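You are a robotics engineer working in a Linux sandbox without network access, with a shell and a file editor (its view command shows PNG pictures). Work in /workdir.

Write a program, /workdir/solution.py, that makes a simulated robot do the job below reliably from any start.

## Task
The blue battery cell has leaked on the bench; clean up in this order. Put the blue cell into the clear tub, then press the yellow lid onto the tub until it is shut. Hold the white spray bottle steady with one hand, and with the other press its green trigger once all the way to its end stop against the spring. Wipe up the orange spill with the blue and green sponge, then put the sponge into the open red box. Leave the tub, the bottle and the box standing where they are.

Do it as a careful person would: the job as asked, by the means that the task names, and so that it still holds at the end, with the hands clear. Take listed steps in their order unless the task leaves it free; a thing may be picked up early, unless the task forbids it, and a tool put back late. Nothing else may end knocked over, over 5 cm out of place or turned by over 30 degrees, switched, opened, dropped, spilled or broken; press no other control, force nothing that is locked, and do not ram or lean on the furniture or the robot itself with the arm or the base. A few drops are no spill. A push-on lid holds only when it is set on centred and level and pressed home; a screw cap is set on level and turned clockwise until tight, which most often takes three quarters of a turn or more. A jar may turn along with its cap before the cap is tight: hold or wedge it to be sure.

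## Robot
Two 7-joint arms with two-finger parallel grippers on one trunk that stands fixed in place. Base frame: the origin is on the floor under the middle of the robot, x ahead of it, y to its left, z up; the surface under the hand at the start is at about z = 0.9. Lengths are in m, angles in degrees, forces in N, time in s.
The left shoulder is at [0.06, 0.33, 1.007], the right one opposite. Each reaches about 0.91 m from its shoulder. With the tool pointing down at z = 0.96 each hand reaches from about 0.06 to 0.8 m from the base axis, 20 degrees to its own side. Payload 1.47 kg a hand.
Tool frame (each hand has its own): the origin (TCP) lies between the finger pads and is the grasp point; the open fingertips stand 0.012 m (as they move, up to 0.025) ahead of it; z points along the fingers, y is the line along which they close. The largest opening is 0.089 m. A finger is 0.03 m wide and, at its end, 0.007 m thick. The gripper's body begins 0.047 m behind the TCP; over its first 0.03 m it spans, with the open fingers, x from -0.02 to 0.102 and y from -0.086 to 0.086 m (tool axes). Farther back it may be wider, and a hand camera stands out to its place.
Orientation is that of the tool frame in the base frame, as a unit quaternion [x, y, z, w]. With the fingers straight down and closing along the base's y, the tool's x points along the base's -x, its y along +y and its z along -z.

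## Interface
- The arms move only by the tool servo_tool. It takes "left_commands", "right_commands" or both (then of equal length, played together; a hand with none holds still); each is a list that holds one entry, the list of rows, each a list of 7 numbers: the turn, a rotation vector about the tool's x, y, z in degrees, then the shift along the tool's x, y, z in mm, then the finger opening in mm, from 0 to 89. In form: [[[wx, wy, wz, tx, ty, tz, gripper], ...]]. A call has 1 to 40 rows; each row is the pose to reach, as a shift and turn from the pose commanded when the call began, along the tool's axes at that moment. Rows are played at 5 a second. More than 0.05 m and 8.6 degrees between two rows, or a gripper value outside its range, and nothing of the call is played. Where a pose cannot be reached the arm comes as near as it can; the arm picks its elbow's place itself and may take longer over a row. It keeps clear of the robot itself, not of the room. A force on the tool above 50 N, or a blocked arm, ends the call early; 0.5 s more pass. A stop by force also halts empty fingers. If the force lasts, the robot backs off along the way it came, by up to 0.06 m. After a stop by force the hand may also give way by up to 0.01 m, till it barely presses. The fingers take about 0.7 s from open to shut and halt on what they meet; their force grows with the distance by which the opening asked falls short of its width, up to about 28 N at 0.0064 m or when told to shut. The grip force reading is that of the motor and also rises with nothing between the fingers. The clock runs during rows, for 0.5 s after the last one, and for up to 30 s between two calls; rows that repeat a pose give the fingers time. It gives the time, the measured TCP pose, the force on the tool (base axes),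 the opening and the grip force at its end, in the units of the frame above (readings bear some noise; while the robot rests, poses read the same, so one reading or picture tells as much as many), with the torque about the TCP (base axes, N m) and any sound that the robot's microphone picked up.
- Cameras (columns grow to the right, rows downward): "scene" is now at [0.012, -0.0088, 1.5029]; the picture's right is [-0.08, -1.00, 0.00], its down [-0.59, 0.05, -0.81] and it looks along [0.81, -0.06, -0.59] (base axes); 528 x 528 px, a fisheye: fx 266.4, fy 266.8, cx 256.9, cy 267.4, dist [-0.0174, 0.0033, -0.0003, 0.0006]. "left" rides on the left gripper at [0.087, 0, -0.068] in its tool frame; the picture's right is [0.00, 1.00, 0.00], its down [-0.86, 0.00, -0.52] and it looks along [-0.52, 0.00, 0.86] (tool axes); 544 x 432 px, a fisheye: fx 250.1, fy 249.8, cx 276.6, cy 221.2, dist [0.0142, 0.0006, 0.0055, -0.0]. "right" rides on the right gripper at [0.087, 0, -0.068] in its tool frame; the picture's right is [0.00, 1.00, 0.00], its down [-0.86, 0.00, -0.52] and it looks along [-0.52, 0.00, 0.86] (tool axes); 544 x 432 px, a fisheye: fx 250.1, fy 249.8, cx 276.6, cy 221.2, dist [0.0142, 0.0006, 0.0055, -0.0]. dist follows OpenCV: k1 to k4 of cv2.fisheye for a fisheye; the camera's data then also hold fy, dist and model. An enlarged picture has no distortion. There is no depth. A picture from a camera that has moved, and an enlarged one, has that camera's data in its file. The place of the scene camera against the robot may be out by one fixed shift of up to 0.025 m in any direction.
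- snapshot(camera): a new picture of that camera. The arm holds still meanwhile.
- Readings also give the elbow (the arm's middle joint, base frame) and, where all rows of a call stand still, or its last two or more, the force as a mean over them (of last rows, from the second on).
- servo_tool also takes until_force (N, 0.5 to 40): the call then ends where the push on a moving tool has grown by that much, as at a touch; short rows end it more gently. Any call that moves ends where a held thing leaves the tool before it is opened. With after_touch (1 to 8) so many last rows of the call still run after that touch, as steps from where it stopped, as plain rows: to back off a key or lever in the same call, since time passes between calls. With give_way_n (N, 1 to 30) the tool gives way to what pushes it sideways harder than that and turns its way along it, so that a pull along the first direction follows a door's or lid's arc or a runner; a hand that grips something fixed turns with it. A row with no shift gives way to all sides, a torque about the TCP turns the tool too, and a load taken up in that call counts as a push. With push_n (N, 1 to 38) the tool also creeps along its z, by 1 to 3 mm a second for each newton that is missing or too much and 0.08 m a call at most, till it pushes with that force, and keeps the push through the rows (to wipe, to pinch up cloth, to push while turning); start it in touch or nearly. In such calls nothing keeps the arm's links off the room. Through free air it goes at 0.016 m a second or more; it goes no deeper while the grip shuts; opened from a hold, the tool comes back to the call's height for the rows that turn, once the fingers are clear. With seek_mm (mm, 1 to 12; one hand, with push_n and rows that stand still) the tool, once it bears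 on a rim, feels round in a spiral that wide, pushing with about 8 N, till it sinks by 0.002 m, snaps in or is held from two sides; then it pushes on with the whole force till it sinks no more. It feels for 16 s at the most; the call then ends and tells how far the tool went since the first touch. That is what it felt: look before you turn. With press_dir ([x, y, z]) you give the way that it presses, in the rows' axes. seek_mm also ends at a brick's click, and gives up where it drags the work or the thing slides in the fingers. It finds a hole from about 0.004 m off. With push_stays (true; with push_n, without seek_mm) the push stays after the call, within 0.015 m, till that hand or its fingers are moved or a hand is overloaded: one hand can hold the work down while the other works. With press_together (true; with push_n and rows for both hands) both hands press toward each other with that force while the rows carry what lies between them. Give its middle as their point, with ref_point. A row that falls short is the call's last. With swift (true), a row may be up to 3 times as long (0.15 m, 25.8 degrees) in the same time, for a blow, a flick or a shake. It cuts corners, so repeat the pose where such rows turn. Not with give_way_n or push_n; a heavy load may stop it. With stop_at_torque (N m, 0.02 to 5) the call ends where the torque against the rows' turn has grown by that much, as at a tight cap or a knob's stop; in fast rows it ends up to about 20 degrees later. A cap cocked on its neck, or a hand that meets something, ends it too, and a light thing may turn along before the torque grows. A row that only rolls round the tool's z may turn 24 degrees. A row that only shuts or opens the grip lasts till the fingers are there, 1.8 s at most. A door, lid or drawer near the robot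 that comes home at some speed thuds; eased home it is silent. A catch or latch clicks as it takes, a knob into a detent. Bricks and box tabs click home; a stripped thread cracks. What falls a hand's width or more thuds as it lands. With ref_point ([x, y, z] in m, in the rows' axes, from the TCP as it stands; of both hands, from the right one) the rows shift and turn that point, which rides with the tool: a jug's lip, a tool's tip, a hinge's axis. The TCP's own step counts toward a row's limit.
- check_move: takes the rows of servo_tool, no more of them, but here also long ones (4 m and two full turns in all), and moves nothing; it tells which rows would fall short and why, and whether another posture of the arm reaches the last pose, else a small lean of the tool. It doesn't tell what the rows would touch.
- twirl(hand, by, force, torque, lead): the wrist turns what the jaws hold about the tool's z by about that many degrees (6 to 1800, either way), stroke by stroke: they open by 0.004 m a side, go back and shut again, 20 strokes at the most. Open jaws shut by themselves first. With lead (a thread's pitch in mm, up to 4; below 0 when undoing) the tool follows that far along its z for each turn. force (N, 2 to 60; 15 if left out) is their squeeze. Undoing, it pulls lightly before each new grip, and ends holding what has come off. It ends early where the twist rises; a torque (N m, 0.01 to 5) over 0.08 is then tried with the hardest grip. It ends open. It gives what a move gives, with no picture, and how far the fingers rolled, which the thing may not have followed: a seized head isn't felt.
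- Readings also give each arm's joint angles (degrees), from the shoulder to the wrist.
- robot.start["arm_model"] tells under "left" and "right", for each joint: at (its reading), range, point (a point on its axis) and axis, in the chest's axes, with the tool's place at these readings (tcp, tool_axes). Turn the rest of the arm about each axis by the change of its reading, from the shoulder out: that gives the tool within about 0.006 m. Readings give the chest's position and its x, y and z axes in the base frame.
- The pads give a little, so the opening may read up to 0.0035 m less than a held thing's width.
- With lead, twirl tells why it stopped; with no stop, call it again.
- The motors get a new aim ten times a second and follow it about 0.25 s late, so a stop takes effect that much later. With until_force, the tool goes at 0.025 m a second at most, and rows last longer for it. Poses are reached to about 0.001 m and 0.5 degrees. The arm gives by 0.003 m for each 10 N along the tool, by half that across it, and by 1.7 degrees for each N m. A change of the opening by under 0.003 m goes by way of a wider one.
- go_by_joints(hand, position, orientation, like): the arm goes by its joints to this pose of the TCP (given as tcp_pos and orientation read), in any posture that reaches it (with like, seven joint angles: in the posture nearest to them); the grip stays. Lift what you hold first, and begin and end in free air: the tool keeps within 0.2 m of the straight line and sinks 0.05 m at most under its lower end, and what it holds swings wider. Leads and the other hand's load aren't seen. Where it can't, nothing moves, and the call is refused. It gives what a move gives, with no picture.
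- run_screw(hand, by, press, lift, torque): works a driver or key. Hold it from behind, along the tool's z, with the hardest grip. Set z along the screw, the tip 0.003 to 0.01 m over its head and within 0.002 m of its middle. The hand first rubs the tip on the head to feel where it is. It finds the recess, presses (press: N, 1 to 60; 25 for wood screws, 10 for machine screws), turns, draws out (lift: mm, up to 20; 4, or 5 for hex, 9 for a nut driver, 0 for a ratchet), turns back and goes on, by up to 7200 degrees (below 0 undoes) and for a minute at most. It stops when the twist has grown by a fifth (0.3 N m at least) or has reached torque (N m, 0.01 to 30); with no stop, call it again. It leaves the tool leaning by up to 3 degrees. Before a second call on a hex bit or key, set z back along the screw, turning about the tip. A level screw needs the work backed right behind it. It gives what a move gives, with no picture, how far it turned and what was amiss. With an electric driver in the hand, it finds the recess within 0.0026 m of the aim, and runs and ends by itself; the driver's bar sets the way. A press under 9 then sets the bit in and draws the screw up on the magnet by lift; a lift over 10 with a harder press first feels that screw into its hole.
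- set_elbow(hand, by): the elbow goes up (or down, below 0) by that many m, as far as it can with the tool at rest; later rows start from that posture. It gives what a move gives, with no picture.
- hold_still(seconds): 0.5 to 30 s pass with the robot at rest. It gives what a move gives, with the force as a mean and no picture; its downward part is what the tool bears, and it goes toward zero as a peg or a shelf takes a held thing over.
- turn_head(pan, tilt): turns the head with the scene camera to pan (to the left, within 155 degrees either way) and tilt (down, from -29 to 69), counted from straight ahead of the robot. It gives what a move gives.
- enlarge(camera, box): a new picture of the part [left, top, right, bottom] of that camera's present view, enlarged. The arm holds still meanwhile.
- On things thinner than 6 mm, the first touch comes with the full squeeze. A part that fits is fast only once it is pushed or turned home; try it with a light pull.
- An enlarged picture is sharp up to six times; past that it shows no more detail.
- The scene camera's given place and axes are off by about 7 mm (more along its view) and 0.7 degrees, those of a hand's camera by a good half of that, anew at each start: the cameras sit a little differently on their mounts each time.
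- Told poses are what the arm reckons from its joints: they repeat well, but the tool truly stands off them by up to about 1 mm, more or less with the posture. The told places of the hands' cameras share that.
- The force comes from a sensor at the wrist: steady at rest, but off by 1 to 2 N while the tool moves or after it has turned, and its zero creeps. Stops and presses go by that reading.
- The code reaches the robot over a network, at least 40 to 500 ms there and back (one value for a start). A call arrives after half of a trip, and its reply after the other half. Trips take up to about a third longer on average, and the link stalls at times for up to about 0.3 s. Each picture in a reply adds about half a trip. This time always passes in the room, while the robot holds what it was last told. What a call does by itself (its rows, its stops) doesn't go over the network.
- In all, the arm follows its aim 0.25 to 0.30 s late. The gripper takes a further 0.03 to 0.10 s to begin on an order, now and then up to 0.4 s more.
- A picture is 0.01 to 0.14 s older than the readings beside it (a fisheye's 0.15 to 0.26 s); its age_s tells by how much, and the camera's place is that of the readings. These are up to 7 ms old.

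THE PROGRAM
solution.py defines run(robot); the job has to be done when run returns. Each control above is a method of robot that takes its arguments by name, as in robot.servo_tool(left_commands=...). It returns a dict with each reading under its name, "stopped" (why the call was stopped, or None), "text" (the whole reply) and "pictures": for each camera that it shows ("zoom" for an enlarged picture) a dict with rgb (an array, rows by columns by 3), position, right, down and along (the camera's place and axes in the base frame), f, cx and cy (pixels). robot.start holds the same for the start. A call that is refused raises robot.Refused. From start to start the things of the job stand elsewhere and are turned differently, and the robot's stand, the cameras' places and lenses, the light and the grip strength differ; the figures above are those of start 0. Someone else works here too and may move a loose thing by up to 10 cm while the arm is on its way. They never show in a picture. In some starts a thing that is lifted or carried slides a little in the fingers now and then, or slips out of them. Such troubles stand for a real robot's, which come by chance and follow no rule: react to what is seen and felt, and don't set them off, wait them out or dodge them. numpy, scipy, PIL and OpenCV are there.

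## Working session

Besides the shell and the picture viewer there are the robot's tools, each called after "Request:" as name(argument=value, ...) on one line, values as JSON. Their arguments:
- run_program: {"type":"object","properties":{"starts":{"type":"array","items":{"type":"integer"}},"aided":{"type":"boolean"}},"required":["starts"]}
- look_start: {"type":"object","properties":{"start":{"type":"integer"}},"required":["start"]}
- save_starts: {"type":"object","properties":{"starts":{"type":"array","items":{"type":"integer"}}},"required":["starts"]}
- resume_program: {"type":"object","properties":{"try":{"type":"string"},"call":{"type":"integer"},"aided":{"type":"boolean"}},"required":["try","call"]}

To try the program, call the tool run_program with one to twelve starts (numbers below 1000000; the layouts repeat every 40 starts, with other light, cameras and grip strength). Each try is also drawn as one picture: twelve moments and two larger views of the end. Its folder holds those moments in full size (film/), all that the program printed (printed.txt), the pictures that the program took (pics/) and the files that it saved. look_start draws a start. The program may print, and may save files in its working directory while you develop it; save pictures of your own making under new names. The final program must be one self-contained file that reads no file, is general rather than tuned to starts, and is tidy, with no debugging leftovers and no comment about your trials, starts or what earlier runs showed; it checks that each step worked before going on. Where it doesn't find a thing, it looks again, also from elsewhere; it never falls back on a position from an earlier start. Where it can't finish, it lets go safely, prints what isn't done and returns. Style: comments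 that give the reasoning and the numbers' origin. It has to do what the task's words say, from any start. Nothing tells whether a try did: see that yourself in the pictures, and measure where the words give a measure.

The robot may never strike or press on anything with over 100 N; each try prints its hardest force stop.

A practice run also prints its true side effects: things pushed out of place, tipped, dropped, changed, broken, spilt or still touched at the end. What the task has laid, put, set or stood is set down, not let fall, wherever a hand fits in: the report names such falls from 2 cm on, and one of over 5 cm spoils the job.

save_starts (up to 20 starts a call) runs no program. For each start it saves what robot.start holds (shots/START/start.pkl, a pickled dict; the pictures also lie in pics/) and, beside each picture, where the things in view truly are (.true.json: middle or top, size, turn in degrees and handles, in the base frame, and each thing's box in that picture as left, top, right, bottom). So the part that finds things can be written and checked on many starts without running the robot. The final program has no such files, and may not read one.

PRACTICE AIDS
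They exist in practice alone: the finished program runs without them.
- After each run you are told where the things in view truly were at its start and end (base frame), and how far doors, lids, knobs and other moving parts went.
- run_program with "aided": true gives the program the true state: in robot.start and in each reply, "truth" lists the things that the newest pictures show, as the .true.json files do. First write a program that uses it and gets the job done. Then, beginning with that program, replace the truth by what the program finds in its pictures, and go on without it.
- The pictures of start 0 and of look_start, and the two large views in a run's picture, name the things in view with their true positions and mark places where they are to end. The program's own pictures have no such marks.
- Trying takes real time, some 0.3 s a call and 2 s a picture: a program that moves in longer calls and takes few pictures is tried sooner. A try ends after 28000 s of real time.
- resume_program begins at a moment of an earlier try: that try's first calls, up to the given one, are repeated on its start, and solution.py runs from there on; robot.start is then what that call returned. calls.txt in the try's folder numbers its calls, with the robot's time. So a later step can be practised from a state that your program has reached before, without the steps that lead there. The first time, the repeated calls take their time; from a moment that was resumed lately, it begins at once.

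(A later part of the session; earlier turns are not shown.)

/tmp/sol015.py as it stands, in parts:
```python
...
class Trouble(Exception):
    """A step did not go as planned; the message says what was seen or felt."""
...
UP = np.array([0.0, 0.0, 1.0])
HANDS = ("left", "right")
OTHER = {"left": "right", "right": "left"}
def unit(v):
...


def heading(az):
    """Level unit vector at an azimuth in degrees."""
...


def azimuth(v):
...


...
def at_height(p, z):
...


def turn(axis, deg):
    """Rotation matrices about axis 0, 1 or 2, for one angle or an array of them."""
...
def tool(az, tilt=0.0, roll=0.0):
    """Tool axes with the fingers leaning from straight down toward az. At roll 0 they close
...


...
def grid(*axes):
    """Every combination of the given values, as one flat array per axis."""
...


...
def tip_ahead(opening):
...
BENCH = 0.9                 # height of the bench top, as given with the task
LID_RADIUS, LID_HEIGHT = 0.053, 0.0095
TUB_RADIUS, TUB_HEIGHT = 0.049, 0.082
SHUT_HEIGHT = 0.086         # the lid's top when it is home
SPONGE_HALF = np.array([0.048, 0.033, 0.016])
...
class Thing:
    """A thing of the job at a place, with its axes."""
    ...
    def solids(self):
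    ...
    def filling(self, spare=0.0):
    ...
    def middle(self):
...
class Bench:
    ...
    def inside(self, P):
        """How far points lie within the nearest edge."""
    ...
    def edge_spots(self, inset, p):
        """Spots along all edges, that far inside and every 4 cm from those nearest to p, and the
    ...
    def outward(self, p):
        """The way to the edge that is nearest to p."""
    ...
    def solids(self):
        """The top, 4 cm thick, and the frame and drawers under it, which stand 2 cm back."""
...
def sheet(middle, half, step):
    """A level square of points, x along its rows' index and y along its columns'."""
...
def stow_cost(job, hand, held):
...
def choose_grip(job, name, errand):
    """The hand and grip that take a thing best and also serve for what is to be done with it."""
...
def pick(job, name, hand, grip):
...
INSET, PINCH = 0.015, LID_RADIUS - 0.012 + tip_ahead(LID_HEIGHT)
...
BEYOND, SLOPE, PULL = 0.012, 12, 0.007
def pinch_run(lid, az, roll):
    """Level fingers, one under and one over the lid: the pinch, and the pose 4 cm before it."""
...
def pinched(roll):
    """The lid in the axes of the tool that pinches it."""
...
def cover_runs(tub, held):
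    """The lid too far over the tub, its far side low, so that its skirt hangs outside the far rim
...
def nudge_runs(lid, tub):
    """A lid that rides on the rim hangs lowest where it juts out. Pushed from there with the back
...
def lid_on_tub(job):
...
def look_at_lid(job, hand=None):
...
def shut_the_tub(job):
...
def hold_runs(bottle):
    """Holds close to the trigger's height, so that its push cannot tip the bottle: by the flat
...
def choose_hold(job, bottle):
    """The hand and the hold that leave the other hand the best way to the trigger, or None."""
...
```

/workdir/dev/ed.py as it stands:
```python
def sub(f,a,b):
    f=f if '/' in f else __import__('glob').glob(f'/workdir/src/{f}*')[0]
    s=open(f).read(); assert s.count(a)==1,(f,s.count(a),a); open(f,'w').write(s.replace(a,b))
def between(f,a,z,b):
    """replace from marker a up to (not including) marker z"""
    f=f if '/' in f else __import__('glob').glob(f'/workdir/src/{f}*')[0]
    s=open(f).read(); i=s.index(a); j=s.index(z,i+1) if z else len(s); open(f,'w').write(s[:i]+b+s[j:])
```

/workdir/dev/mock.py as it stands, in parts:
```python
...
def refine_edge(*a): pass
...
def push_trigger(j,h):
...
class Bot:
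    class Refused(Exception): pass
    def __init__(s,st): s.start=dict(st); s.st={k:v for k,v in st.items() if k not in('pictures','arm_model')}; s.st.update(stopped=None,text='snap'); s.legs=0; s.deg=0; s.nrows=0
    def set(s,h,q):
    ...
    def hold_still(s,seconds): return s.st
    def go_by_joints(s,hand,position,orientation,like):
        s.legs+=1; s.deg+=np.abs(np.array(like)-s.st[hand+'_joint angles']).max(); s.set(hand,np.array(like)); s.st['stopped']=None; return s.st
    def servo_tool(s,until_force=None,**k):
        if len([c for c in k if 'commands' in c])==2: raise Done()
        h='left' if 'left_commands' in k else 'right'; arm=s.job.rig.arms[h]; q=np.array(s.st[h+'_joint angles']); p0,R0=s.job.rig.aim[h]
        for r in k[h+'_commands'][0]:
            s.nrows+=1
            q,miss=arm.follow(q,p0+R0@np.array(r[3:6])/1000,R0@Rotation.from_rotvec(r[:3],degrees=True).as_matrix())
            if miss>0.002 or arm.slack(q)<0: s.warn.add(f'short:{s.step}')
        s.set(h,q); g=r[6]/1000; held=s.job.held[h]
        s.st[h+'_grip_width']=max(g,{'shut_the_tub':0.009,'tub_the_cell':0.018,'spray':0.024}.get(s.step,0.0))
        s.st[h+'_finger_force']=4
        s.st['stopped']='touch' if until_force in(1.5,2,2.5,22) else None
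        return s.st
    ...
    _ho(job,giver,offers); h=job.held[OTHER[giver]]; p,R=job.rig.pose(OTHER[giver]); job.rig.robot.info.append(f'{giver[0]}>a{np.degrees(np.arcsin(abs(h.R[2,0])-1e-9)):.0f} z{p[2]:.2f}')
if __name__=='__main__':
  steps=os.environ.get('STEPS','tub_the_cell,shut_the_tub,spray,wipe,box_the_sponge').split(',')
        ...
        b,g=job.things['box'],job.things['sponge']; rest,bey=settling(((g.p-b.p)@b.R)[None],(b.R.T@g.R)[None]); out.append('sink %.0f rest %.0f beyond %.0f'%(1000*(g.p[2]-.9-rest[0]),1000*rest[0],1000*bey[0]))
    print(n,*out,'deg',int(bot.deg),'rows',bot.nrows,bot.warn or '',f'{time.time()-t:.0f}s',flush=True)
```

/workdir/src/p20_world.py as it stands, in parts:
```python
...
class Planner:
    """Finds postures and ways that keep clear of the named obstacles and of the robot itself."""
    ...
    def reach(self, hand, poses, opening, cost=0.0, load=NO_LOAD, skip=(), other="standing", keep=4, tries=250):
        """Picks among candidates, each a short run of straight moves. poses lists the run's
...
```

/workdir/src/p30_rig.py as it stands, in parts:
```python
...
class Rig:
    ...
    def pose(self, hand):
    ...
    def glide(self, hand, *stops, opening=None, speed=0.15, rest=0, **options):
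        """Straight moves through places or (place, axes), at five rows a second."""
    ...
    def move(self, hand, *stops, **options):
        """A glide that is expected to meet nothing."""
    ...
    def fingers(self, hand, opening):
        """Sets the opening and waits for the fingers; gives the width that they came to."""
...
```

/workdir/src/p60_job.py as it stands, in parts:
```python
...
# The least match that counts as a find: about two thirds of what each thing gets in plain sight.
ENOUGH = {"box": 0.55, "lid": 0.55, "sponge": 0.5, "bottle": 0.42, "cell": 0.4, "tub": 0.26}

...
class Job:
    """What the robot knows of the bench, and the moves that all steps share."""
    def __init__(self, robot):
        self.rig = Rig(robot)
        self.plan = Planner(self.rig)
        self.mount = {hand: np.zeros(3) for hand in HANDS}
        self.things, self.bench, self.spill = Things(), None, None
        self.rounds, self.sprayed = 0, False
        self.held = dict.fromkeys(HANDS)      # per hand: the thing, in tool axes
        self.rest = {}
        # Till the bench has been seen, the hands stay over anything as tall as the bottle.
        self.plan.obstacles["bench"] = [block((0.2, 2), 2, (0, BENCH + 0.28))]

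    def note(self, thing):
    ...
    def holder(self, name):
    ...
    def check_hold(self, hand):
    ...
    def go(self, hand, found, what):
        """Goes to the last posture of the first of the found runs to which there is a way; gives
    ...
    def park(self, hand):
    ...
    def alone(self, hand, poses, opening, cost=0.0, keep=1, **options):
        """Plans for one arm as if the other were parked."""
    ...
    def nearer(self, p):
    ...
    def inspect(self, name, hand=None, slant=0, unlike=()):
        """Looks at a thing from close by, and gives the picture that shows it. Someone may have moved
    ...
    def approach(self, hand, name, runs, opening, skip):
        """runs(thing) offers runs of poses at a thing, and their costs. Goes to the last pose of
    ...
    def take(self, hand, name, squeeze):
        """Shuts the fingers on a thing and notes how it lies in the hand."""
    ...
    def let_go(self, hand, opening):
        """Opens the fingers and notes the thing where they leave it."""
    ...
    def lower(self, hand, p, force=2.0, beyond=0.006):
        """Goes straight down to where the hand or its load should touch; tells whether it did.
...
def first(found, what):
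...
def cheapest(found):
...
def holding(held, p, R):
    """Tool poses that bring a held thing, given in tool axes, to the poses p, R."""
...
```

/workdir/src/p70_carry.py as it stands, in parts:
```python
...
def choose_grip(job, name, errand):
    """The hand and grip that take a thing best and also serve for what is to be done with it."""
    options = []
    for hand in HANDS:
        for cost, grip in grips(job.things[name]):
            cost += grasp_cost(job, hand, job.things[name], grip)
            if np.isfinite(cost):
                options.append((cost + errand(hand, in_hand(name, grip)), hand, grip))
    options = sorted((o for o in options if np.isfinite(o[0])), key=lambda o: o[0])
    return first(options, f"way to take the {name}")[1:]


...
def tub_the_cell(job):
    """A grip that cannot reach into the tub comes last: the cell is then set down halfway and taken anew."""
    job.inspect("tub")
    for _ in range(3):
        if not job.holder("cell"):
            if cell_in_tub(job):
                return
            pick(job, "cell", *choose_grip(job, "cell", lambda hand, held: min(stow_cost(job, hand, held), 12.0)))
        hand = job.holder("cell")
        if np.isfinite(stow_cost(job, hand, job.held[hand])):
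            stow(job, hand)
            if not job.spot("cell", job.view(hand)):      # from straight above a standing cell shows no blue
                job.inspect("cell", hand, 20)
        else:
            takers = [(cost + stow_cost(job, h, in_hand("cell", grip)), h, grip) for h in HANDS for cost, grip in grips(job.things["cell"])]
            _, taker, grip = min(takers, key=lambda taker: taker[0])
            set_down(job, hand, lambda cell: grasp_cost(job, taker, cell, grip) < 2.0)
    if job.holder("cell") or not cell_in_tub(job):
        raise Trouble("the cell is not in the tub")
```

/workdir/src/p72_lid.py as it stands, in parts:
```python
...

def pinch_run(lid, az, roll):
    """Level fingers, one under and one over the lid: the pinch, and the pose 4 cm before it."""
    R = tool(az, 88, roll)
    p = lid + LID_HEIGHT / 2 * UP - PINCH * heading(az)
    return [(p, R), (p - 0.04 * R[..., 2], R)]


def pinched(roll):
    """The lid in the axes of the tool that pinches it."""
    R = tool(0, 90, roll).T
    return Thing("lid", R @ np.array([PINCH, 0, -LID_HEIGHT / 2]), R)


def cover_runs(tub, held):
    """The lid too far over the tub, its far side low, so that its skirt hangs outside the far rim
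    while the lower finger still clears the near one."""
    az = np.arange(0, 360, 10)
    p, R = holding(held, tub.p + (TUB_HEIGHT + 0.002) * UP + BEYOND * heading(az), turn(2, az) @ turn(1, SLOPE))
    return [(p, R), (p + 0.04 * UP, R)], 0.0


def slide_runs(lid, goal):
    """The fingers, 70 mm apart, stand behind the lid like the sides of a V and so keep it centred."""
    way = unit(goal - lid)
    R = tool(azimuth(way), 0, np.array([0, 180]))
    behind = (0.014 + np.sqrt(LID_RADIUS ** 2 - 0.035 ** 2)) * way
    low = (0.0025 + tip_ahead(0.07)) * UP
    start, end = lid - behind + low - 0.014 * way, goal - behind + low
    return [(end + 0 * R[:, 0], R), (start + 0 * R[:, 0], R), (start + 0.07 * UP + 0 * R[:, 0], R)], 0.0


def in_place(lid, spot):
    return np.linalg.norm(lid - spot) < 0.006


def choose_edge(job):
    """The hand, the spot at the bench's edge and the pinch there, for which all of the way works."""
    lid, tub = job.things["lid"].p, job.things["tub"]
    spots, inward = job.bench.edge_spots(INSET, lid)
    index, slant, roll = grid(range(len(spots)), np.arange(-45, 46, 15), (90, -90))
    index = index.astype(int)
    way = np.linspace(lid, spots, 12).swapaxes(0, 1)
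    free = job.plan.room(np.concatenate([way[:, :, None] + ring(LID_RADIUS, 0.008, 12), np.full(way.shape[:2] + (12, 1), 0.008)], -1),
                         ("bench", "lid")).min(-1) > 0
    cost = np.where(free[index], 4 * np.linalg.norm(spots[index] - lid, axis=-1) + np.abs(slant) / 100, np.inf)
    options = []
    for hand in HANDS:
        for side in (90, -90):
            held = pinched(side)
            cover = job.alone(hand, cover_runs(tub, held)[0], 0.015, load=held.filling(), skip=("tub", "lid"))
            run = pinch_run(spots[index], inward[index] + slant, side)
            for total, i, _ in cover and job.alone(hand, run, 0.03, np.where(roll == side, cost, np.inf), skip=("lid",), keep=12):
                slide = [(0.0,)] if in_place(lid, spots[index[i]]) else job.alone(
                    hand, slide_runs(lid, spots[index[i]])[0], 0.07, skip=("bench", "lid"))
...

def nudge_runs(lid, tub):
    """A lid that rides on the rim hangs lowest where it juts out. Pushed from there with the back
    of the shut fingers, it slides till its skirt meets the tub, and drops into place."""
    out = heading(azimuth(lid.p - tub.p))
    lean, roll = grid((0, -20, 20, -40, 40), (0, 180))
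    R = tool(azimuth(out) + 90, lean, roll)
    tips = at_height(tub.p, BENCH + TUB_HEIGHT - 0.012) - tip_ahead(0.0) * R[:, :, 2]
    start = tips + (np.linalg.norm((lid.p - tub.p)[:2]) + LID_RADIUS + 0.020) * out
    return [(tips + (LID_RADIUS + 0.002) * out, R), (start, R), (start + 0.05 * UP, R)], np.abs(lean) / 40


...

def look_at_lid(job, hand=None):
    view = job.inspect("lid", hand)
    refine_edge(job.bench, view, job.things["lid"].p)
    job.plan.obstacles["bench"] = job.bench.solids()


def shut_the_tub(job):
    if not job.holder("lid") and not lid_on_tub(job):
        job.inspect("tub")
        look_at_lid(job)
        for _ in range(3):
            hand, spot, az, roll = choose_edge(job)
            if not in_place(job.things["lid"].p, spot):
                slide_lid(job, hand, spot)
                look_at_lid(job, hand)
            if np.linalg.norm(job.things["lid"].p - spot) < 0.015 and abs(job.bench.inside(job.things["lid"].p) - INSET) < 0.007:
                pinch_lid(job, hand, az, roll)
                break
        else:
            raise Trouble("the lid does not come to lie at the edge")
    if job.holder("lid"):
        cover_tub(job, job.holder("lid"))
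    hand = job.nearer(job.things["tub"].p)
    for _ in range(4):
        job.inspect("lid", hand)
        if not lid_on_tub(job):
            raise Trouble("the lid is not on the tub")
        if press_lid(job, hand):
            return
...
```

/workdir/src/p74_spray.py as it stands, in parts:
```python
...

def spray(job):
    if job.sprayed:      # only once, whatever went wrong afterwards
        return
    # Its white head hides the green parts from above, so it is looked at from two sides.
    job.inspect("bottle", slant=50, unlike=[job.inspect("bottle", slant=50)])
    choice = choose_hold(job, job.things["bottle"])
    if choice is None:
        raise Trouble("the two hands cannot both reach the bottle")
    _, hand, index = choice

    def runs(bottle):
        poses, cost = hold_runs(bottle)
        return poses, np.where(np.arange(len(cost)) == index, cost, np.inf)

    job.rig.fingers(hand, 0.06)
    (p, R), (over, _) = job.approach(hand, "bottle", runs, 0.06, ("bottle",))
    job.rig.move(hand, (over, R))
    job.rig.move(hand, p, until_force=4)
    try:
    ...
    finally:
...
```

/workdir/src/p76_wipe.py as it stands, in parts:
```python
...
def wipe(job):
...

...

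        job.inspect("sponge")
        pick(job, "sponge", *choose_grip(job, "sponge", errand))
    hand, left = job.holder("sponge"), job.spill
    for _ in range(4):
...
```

View /workdir/dev/m.png

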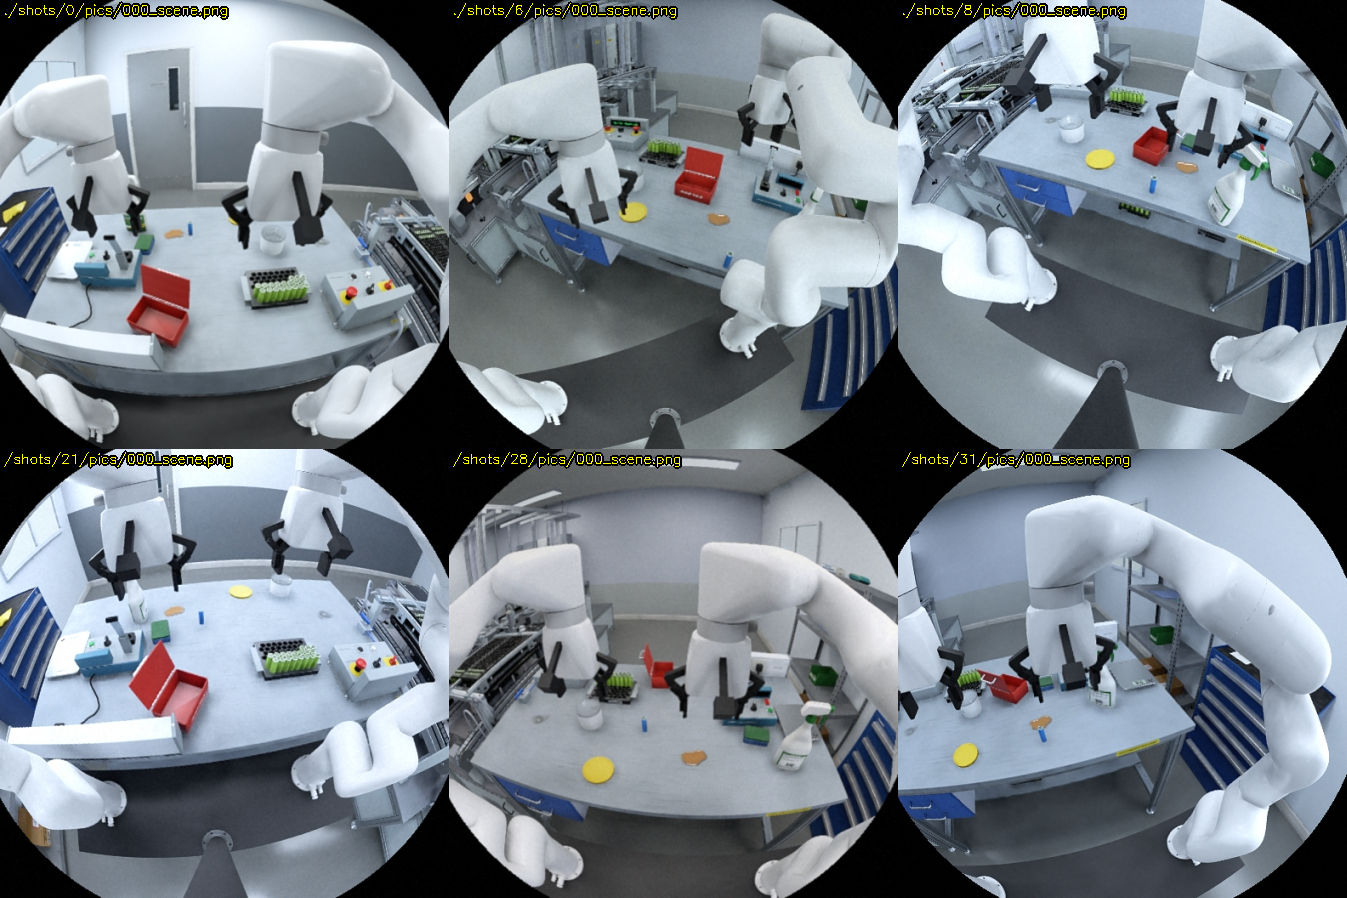

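```bash
cd /workdir/dev; cat > ../src/p71_drag.py <<'E'

# ---------------------------------------------------------------- dragging the lid or the sponge

# Half the width of each, the height of its top, and the press that makes it follow the fingertips.
FLAT = {"lid": (LID_RADIUS, LID_HEIGHT, 10.0), "sponge": (0.05, 2 * SPONGE_HALF[2], 3.0)}


def fingertips_on(point):
    """Shut fingers on a point, with costs; where they lean, it is their lower corner that presses."""
    az, lean, roll = grid(np.arange(0, 360, 20), (0, 20, 35, 50, 65), (0, 180))
    R = tool(az, lean, roll)
    corner = -0.015 * np.sign(R[:, 2, 0].round(6))[:, None] * R[:, :, 0]
    return point - tip_ahead(0.0) * R[:, :, 2] - corner, R, lean


def drag_runs(thing, goal):
    """The lid lags by up to a fifth of the way, so the fingers start behind its middle. It lags least under a corner."""
    shift = goal - thing.p
    p, R, lean = fingertips_on(at_height(thing.p - 0.1 * shift * (thing.name == "lid"), BENCH + FLAT[thing.name][1]))
    return [(p, R), (p + shift, R), (p + shift + 0.05 * UP, R), (p + 0.05 * UP, R)], np.abs(lean - 25) / 40


def drag(job, hand, name, goal):
    rig = job.rig
    rig.fingers(hand, 0.0)
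    (start, R), (end, _), (above, _), (over, _) = job.approach(hand, name, lambda thing: drag_runs(thing, goal), 0.0, (name, "bench"))
    rig.move(hand, (over, R))
    if not job.lower(hand, start, force=1.5):
        raise Trouble(f"the fingertips did not meet the {name}")
    press = dict(push_n=FLAT[name][2], press_dir=(-R[2]).tolist())
    rig.move(hand, rig.aim[hand][0], rest=3, **press)
    rig.move(hand, at_height(end, rig.aim[hand][0][2]), speed=0.06, **press)
    rig.move(hand, above)
    job.note(Thing(name, goal, job.things[name].R))


def elbow_room(job, name, places):
    """How much room a flat thing would have round it at these places."""
    probes = np.concatenate([places[..., :2], 0 * places[..., :2] + (BENCH + 0.008, FLAT[name][0])], -1)
    return job.plan.room(probes[..., None, :], ("bench", name))


def drag_toward(job, name, goals, cost):
    """Drags a thing one leg, of 25 cm at most, along the best way to any of the goals. Tight
    places and the spill make a way count as longer."""
    thing = job.things[name]
    spots = sheet(thing.p, 0.72, 0.06).reshape(-1, 3)
    nodes = np.vstack([thing.p, goals, spots[(job.bench.inside(spots) > 0.05) & (spots[:, 0] < thing.p[0] + 0.1)]])
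    length = np.linalg.norm(nodes[:, None] - nodes, axis=-1)
    a, b = np.nonzero((length > 0.005) & (length < 0.25))
    line = np.linspace(nodes[a], nodes[b], 10)
    room = elbow_room(job, name, line)
    wet = np.linalg.norm((line - job.spill.mean(0))[..., :2], axis=-1) < FLAT[name][0] + 0.035
    free = room.min(0) > np.where(a == 0, np.minimum(room[0] - 0.003, 0.005), 0.005)
    graph = np.zeros_like(length)
    graph[a, b] = free * (0.1 + length[a, b] * (1 + 4 * wet + 2 * np.clip(1 - room / 0.05, 0, 1)).mean(0))
    for _ in range(40):
        total, before = dijkstra(graph, indices=0, return_predecessors=True)
        stop = 1 + (total[1:len(goals) + 1] + cost).argmin()
        if not np.isfinite(total[stop]):
            break
        while before[stop]:
            stop = before[stop]
        poses, price = drag_runs(thing, nodes[stop])
        price, hand = min((cheapest(job.alone(h, poses, 0.0, price, skip=(name, "bench"))), h) for h in HANDS)
        if np.isfinite(price):
            return drag(job, hand, name, nodes[stop])
        graph[0, stop] = 0
    raise Trouble(f"there is no way to drag the {name}")


def fetch_sponge(job, errand):
    """Takes the sponge; if the open fingers have no room round it, it is first dragged into the open."""
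    for _ in range(3):
        job.inspect("sponge")
        choice = choose_grip(job, "sponge", errand)
        if choice:
            return pick(job, "sponge", *choice)
        goals = sheet(job.things["sponge"].p, 0.2, 0.04).reshape(-1, 3)
        goals = goals[job.bench.inside(goals) > 0.07]
        far = np.min([np.linalg.norm(goals - arm.shoulder, axis=1) for arm in job.rig.arms.values()], 0)
        drag_toward(job, "sponge", goals, 10 * np.maximum(0, 0.045 - elbow_room(job, "sponge", goals)) + np.maximum(0, far - 0.6))
    raise Trouble("there is no way to take the sponge")
E
python3 - <<'E'
from ed import *
sub('p70','''    """The hand and grip that take a thing best and also serve for what is to be done with it."""''','''    """The hand and grip that take a thing best and also serve for what is to be done with it, if there are any."""''')
sub('p70','''    options = sorted((o for o in options if np.isfinite(o[0])), key=lambda o: o[0])
    return first(options, f"way to take the {name}")[1:]
''','''    cost, *choice = min(options, key=lambda option: option[0], default=[np.inf])
    return choice if np.isfinite(cost) else None
''')
sub('p70','''            pick(job, "cell", *choose_grip(job, "cell", lambda hand, held: min(stow_cost(job, hand, held), 12.0)))
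''','''            choice = choose_grip(job, "cell", lambda hand, held: min(stow_cost(job, hand, held), 12.0))
            if not choice:
                raise Trouble("there is no way to take the cell")
            pick(job, "cell", *choice)
''')
sub('p76','''        job.inspect("sponge")
        pick(job, "sponge", *choose_grip(job, "sponge", errand))
''','''        fetch_sponge(job, errand)
''')
sub('p78','''        job.inspect("sponge")
        pick(job, "sponge", *choose_grip(job, "sponge", lambda hand, held: float(hand == job.nearer(job.things["box"].p))))
''','''        fetch_sponge(job, lambda hand, held: float(hand == job.nearer(job.things["box"].p)))
''')
between('p72','def pinch_run(','def pinched(','''def pinch_runs(lid, az, roll):
    """Level fingers, one under and one over the lid. The pinch; the lift, up and inward, so that the
    lid is over the bench should it slip; and the pose 4 cm before the pinch."""
    R = tool(az, 88, roll)
    p = lid + LID_HEIGHT / 2 * UP - PINCH * heading(az)
    return [(p, R), (p + 0.06 * UP + 0.02 * heading(az), R), (p - 0.04 * R[..., 2], R)]


''')
between('p72','def cover_runs(','def nudge_runs(','''def cover_runs(tub, held):
    """The lid too far over the tub, its far side low, so that its skirt hangs outside the far rim
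    while the lower finger still clears the near one. Then the fingers' way out, back and up."""
    az = np.arange(0, 360, 10)
    axes = turn(2, az) @ turn(1, SLOPE)
    p, R = holding(held, tub.p + (TUB_HEIGHT + 0.002) * UP + BEYOND * heading(az), axes)
    out = p - (BEYOND + PULL + 0.038) * axes[:, :, 0]
    return [(p, R), (out, R), (out + 0.03 * UP, R), (p + 0.04 * UP, R)], 0.0


def slide_runs(lid, goal):
    """The fingers, 70 mm apart, stand behind the lid like the sides of a V and so keep it centred."""
    way = unit(goal - lid)
    R = tool(azimuth(way), 0, np.array([0, 180]))
    behind = (0.014 + np.sqrt(LID_RADIUS ** 2 - 0.035 ** 2)) * way
    low = (0.0025 + tip_ahead(0.07)) * UP + 0 * R[:, 0]
    start, end = lid - behind + low - 0.014 * way, goal - behind + low
    return [(start, R), (end, R), (end - 0.012 * way + 0.07 * UP, R), (start + 0.07 * UP, R)], 0.0


def slide_lid(job, hand, goal):
    job.rig.fingers(hand, 0.07)
    (start, R), (end, _), (above, _), (over, _) = job.approach(hand, "lid", lambda lid: slide_runs(lid.p, goal), 0.07, ("bench", "lid"))
    job.rig.move(hand, (over, R), start + 0.02 * UP)
    job.rig.move(hand, start, until_force=5)
    job.rig.move(hand, end, speed=0.06, rest=1)
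    job.rig.move(hand, at_height(above, end[2]), above)
    job.note(Thing("lid", goal, np.eye(3)))


def pinches(job, spots, inward, cost):
    """The ways to pinch the lid at these spots from which it also gets onto the tub, the
    cheapest first: cost, hand, spot, azimuths and roll. At a slant of over 45 degrees
    the lower finger would meet the bench."""
    index, slant = grid(range(len(spots)), np.arange(-45, 46, 15))
    index, options = index.astype(int), []
    for hand in HANDS:
        for roll in (90, -90):
            held = pinched(roll)
            cover = job.alone(hand, cover_runs(job.things["tub"], held)[0], 0.015, load=held.filling(), skip=("tub", "lid"))
            runs = pinch_runs(spots[index], inward[index] + slant, roll)
            for total, i, _ in cover and job.alone(hand, runs, 0.03, cost[index] + np.abs(slant) / 100, 20, skip=("lid",)):
                options.append((total + cover[0][0], hand, spots[index[i]], inward[index[i]], roll))
    return sorted(options, key=lambda option: option[0])


def pinch_lid(job, hand, inward, roll):
    job.park(OTHER[hand])
    job.rig.fingers(hand, 0.03)
    slant = np.arange(-45, 46, 5)
    runs = pinch_runs(job.things["lid"].p, inward + slant, roll)
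    i = job.go(hand, job.plan.reach(hand, runs, 0.03, np.abs(slant) / 100, skip=("lid",), keep=8), "to pinch the lid")
    (p, R), (lifted, _), (before, _) = [(p[i], R[i]) for p, R in runs]
    job.rig.move(hand, (before, R))
    job.rig.move(hand, p, until_force=5)
    job.take(hand, "lid", 0.0)
    job.held[hand] = pinched(roll)
    job.check_hold(hand)
    job.rig.move(hand, p + 0.015 * UP, lifted, speed=0.08)
    job.check_hold(hand)


def fetch_lid(job):
    """Brings the lid to the edge and takes it. It is pushed where the fingers have room behind it and
    a straight way ahead, since that is exact; else it is dragged, leg by leg."""
    for _ in range(9):
        refine_edge(job.bench, job.inspect("lid"), job.things["lid"].p)
        job.plan.obstacles["bench"] = job.bench.solids()
        lid = job.things["lid"].p
        if abs(job.bench.inside(lid) - INSET) < 0.007:
            for _, hand, _, inward, roll in pinches(job, lid[None], azimuth(-job.bench.outward(lid))[None], np.zeros(1))[:1]:
                return pinch_lid(job, hand, inward, roll)
        spots, inward = job.bench.edge_spots(INSET, lid)
        far = np.linalg.norm(spots - lid, axis=1)
        straight = elbow_room(job, "lid", np.linspace(lid, spots, 20)).min(0) > 0
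        options = pinches(job, spots, inward, np.where((elbow_room(job, "lid", spots) > 0.01) & (far > 0.005), 4 * far + ~straight, np.inf))
        first(options, "place at the edge to pinch the lid")
        costs = {tuple(spot): cost for cost, _, spot, _, _ in options[::-1] if cost < options[0][0] + 2}
        slides = [(costs[tuple(spot)] + cheapest(job.alone(hand, slide_runs(lid, spot)[0], 0.07, skip=("bench", "lid"))), hand, tuple(spot))
                  for spot in spots[straight] if tuple(spot) in costs for hand in HANDS]
        cost, hand, spot = min(slides, default=(np.inf, None, None))
        if np.isfinite(cost):
            slide_lid(job, hand, np.array(spot))
        else:
            drag_toward(job, "lid", np.array(list(costs)), np.array(list(costs.values())) / 4)
    raise Trouble("the lid does not come to lie at the edge")


def cover_tub(job, hand):
    (p, R), (out, _), (above, _), (over, _) = job.approach(hand, "tub", lambda tub: cover_runs(tub, job.held[hand]), 0.015, ("tub",))
    job.check_hold(hand)
    job.rig.move(hand, (over, R))
    if not job.lower(hand, p, force=1.5):
        raise Trouble("the lid met no rim")
    # Drawn back along its own slope, just clear of the rim, the skirt hooks the tub and centres it.
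    rise = (job.rig.pose(hand)[0][2] + 0.001 - p[2]) * UP
    job.rig.move(hand, (p + rise, R))
    job.rig.move(hand, p + rise + (BEYOND + PULL) * unit(out - p), speed=0.012)
    job.let_go(hand, 0.014)
    job.rig.move(hand, out + rise, speed=0.1)
    job.rig.move(hand, above)
    job.note(Thing("lid", job.things["tub"].p + (SHUT_HEIGHT - LID_HEIGHT + 0.002) * UP, np.eye(3)))


def press_runs(lid):
    p, R, lean = fingertips_on(at_height(lid.p, BENCH + SHUT_HEIGHT))
    return [(p, R), (p + 0.06 * UP, R)], lean / 30


def press_lid(job, hand):
    """Tells whether the lid is home: it snaps at about 13 N, and one that rides on the rim stays 4 mm too high."""
    job.rig.fingers(hand, 0.0)
    (p, R), (over, _) = job.approach(hand, "lid", press_runs, 0.0, ("lid", "tub"))
    job.rig.move(hand, (over, R))
    job.lower(hand, p + 0.004 * UP, beyond=0.01)
    job.rig.glide(hand, p - 0.014 * UP, speed=0.008, until_force=22)
    snapped = "snap" in job.rig.state["text"]
    job.rig.move(hand, p + 0.012 * UP, speed=0.05)
    home = snapped or job.lower(hand, p) and job.rig.pose(hand)[0][2] < p[2] + 0.0015
    job.rig.move(hand, over)
    return home


''')
between('p72','def look_at_lid(','    if job.holder("lid"):','''def shut_the_tub(job):
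    if not job.holder("lid") and not lid_on_tub(job):
        job.inspect("tub")
        fetch_lid(job)
''')
sub('p60','"tub": 0.26','"tub": 0.24')
sub('p60','self.rounds, self.sprayed = 0, False','self.rounds, self.sprayed, self.bottle_home = 0, False, None')
between('p74','def spray(job):',None,'''def hold_bottle(job, hand, runs):
    """Shuts a hand on the bottle's head; gives the run, whose first pose is the hold."""
    job.rig.fingers(hand, 0.06)
    run = job.approach(hand, "bottle", runs, 0.06, ("bottle",))
    job.rig.move(hand, run[-1])
    job.rig.move(hand, run[0], until_force=4)
    if not 0.018 < job.rig.fingers(hand, 0.0) < 0.036:
        job.rig.fingers(hand, 0.06)
        job.rig.move(hand, run[-1], speed=0.08)
        raise Trouble("the fingers did not close on the bottle's head")
    return run


def carry_runs(bottle, goal):
    """By its head, from above, and only 15 mm high, so that it stays standing should it slip."""
    ((p, R), (over, _)), cost = hold_runs(bottle)
    shift, lift = goal - bottle.p, 0.015 * UP
    poses = [p, p + lift, p + shift + lift, p + shift, over + shift, over]
    return [(place, R) for place in poses], np.where(R[:, 2, 2] < -0.45, cost, np.inf)


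def carrier(job, goal):
    """What it costs to carry the bottle straight to a goal, and the hand that does it."""
    bottle = job.things["bottle"]
    room = job.plan.room(bottle.filling() + np.linspace(0, 1, 12)[:, None, None] * np.append(goal - bottle.p, 0), ("bench", "bottle"))
    poses, cost = carry_runs(bottle, goal)
    cost = cost + (0 if room.min() > min(room[0], room[-1], 0.013) - 0.003 else np.inf)
    return min((cheapest(job.alone(hand, poses, 0.06, cost, skip=("bottle",))), hand) for hand in HANDS)


def carry_bottle(job, goal):
    hand = carrier(job, goal)[1]
    _, lifted, hanging, (down, _), away, _ = hold_bottle(job, hand, lambda bottle: carry_runs(bottle, goal))
    try:
        job.rig.move(hand, lifted, hanging, speed=0.05)
        job.lower(hand, down, force=6)      # it weighs 8 N
    finally:
        job.rig.fingers(hand, 0.06)
        job.note(Thing("bottle", job.things["bottle"].p + at_height(job.rig.pose(hand)[0] - lifted[0], 0), job.things["bottle"].R))
    job.rig.move(hand, away, speed=0.08)


def within_reach(job):
    """The nearest free place, off the spill, to which the bottle can be carried and where both hands get at it."""
    bottle = job.things["bottle"]
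    places = sheet(bottle.p, 0.36, 0.04).reshape(-1, 3)
    far = np.max([np.linalg.norm(places - arm.shoulder, axis=1) for arm in job.rig.arms.values()], 0)
    room = job.plan.room(bottle.filling() + np.column_stack([places - bottle.p, 0 * far])[:, None], ("bench", "bottle"))
    dry = np.linalg.norm(places[:, None] - job.spill, axis=-1).min(1) > 0.06
    for i in np.argsort(np.linalg.norm(places - bottle.p, axis=1) + 2 * np.maximum(0, far - 0.8)):
        if far[i] < 0.9 and room[i] > 0.02 and dry[i] and job.bench.inside(places[i]) > 0.07 and np.isfinite(carrier(job, places[i])[0]):
            job.note(Thing("bottle", places[i], bottle.R))
            choice = choose_hold(job, job.things["bottle"])
            job.note(bottle)
            if choice:
                return places[i]
    raise Trouble("the two hands cannot both reach the bottle")


def look_at_bottle(job):
    """Its white head hides the green parts from above, so it is looked at from two sides."""
    job.inspect("bottle", slant=50, unlike=[job.inspect("bottle", slant=50)])
    return job.things["bottle"]


def spray(job):
    """A bottle that only one hand can reach is brought nearer for this, and put back afterwards."""
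    if not job.sprayed:      # only once, whatever goes wrong afterwards
        choice = choose_hold(job, look_at_bottle(job))
        if not choice:
            job.bottle_home = job.bottle_home or job.things["bottle"]
            carry_bottle(job, within_reach(job))
            choice = choose_hold(job, look_at_bottle(job))
        if not choice:
            raise Trouble("the two hands cannot both reach the bottle")
        _, hand, index = choice

        def runs(bottle):
            poses, cost = hold_runs(bottle)
            return poses, np.where(np.arange(len(cost)) == index, cost, np.inf)

        _, over = hold_bottle(job, hand, runs)
        try:
            push_trigger(job, OTHER[hand])
            job.park(OTHER[hand])
        finally:
            job.rig.fingers(hand, 0.06)
            job.rig.glide(hand, over, speed=0.08)
    for _ in range(3):
        if not job.bottle_home or np.linalg.norm(look_at_bottle(job).p - job.bottle_home.p) < 0.015:
            return
        carry_bottle(job, job.bottle_home.p)
    raise Trouble("the bottle is not back in its place")
''')
E
sed -i 's/    def go_by_joints(s,hand,position,orientation,like):/    def go_by_joints(s,hand,position,orientation,like):/; s/s.legs+=1; s.deg+=/s.nul+=1; s.deg+=/; s/s.legs=0; s.deg=0/s.legs=0; s.nul=0; s.deg=0/; s/            s.nrows+=1/            s.nrows+=1; s.legs+=1/' mock.py
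sed -i "s/print(n,\*out,'deg',int(bot.deg),'rows',bot.nrows/print(n,*out,'null',bot.nul,'rows',bot.nrows/" mock.py
cat >> mock.py <<'E'
E
python3 - <<'E'
from ed import *
sub('/workdir/dev/mock.py',"if __name__=='__main__':","""def _tr(name,fmt):
    f=globals()[name]
    def g(job,*a): job.rig.robot.info.append(fmt(job,*a)); return f(job,*a)
    globals()[name]=g
_tr('drag',lambda j,h,n,g:f'drag{h[0]}{g[:2].round(2)}'); _tr('slide_lid',lambda j,h,g:f'V{h[0]}{g[:2].round(2)}'); _tr('carry_bottle',lambda j,g:f'carry{g[:2].round(2)}'); _tr('pinch_lid',lambda j,h,*a:f'p{h[0]}')
_way=Planner.way
def way(s,*a):
    w=_way(s,*a)
    if w is None: s.rig.robot.info.append('noway')
    return w
Planner.way=way
_sw=Job.swing
def swing(s,*a):
    ok=_sw(s,*a)
    if not ok: s.rig.robot.info.append('stray')
    return ok
Job.swing=swing
if __name__=='__main__':""")
E
export OMP_NUM_THREADS=1 OPENBLAS_NUM_THREADS=1; (python3 mock.py 0 20 8 29 > /tmp/a.txt 2>&1 & python3 mock.py 6 21 28 31 > /tmp/b.txt 2>&1; wait); cat /tmp/a.txt /tmp/b.txt
```

```text
0 77 dragr[ 0.7  -0.14] dragr[ 0.52 -0.02] dragr[ 0.34 -0.08] dragr[ 0.22 -0.12] pr 491 [spray: the two hands cannot both reach the bottle] dragl[0.7  0.13] 216 r>a30 z1.07 118 sink -6 rest 36 beyond -9 null 31 rows 948  89s
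20 77 dragl[0.36 0.33] pr 259 191 158 l>a90 z1.06 156 sink 14 rest 36 beyond 5 null 30 rows 841  71s
8 75 Vl[0.42 0.26] pl 199 226 dragr[ 0.66 -0.07] 318 l>a30 z1.02 186 sink -1 rest 36 beyond -6 null 59 rows 1004  71s
29 66 dragl[0.31 0.42] pl 183 163 235 r>a90 z1.11 146 sink 19 rest 19 beyond -10 null 27 rows 793  64s
6 111 Vr[ 0.56 -0.02] pr 170 carry[ 0.26 -0.43] carry[ 0.22 -0.63] 479 155 r>a55 z1.13 l>a30 z1.19 217 sink -6 rest 36 beyond -15 null 34 rows 1132  77s
21 85 dragr[ 0.65 -0.13] dragr[ 0.53 -0.07] Vl[ 0.17 -0.15] pr noway noway noway noway [shut_the_tub: the right hand finds no way to the tub] 225 240 r>a90 z1.10 146 sink 19 rest 19 beyond -8 null 37 rows 1055  97s
28 64 Vl[0.26 0.13] pl noway noway noway 279 192 dragr[ 0.51 -0.24] 212 r>a90 z1.02 173 sink 8 rest 36 beyond -5 null 38 rows 920  87s
31 77 Vl[0.42 0.5 ] pl 195 noway noway noway 186 dragr[0.71 0.  ] 281 l>a90 z1.09 132 sink 10 rest 36 beyond 2 null 19 rows 871  92s
```

```bash
cd /workdir; ls; ls src dev; wc -l src/*.py
```

```text
dev
pics
runs
shots
solution.py
src
start0
dev:
R.txt
a.txt
ab.sh
aid.py
b.txt
cal.pkl
cal.py
cal2.py
d.py
e1.py
e2.py
e3.py
e4.py
e5.py
ed.py
fix.py
g1.py
g2.py
g3.py
h.py
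k0.py
k1.py
k2.py
k3.py
k4.py
k5.py
lib0.py
log.py
m.png
m2.png
m2.py
mock.py
mont.py
o1.py
o2.py
out.sh
par.sh
rp.py
s1.py
s10.py
s2.py
s3.py
s4.py
s5.py
s6.py
s7.py
s8.py
s9.py
spills.pkl
spills.py
sv.py
t.py
t10.py
t3.py
t5.py
t6.py
t7.py
t8.py
t9.py
tab.py
tail.py
trig.py
u1.py
u2.py
u3.py
u4.py
u5.py
u6.py
u7.py
u8.py
ub.sh
v.py
xb.sh
xlib.py

src:
p00_head.py
p10_geom.py
p20_world.py
p30_rig.py
p40_things.py
p45_bench.py
p50_view.py
p52_find.py
p54_tub.py
p56_room.py
p60_job.py
p62_survey.py
p70_carry.py
p71_drag.py
p72_lid.py
p74_spray.py
p76_wipe.py
p78_box.py
p90_main.py
    19 src/p00_head.py
   146 src/p10_geom.py
   257 src/p20_world.py
    89 src/p30_rig.py
    71 src/p40_things.py
    33 src/p45_bench.py
   114 src/p50_view.py
   130 src/p52_find.py
    29 src/p54_tub.py
    93 src/p56_room.py
   260 src/p60_job.py
    81 src/p62_survey.py
   233 src/p70_carry.py
    83 src/p71_drag.py
   196 src/p72_lid.py
   165 src/p74_spray.py
    80 src/p76_wipe.py
   114 src/p78_box.py
    58 src/p90_main.py
  2251 total
```

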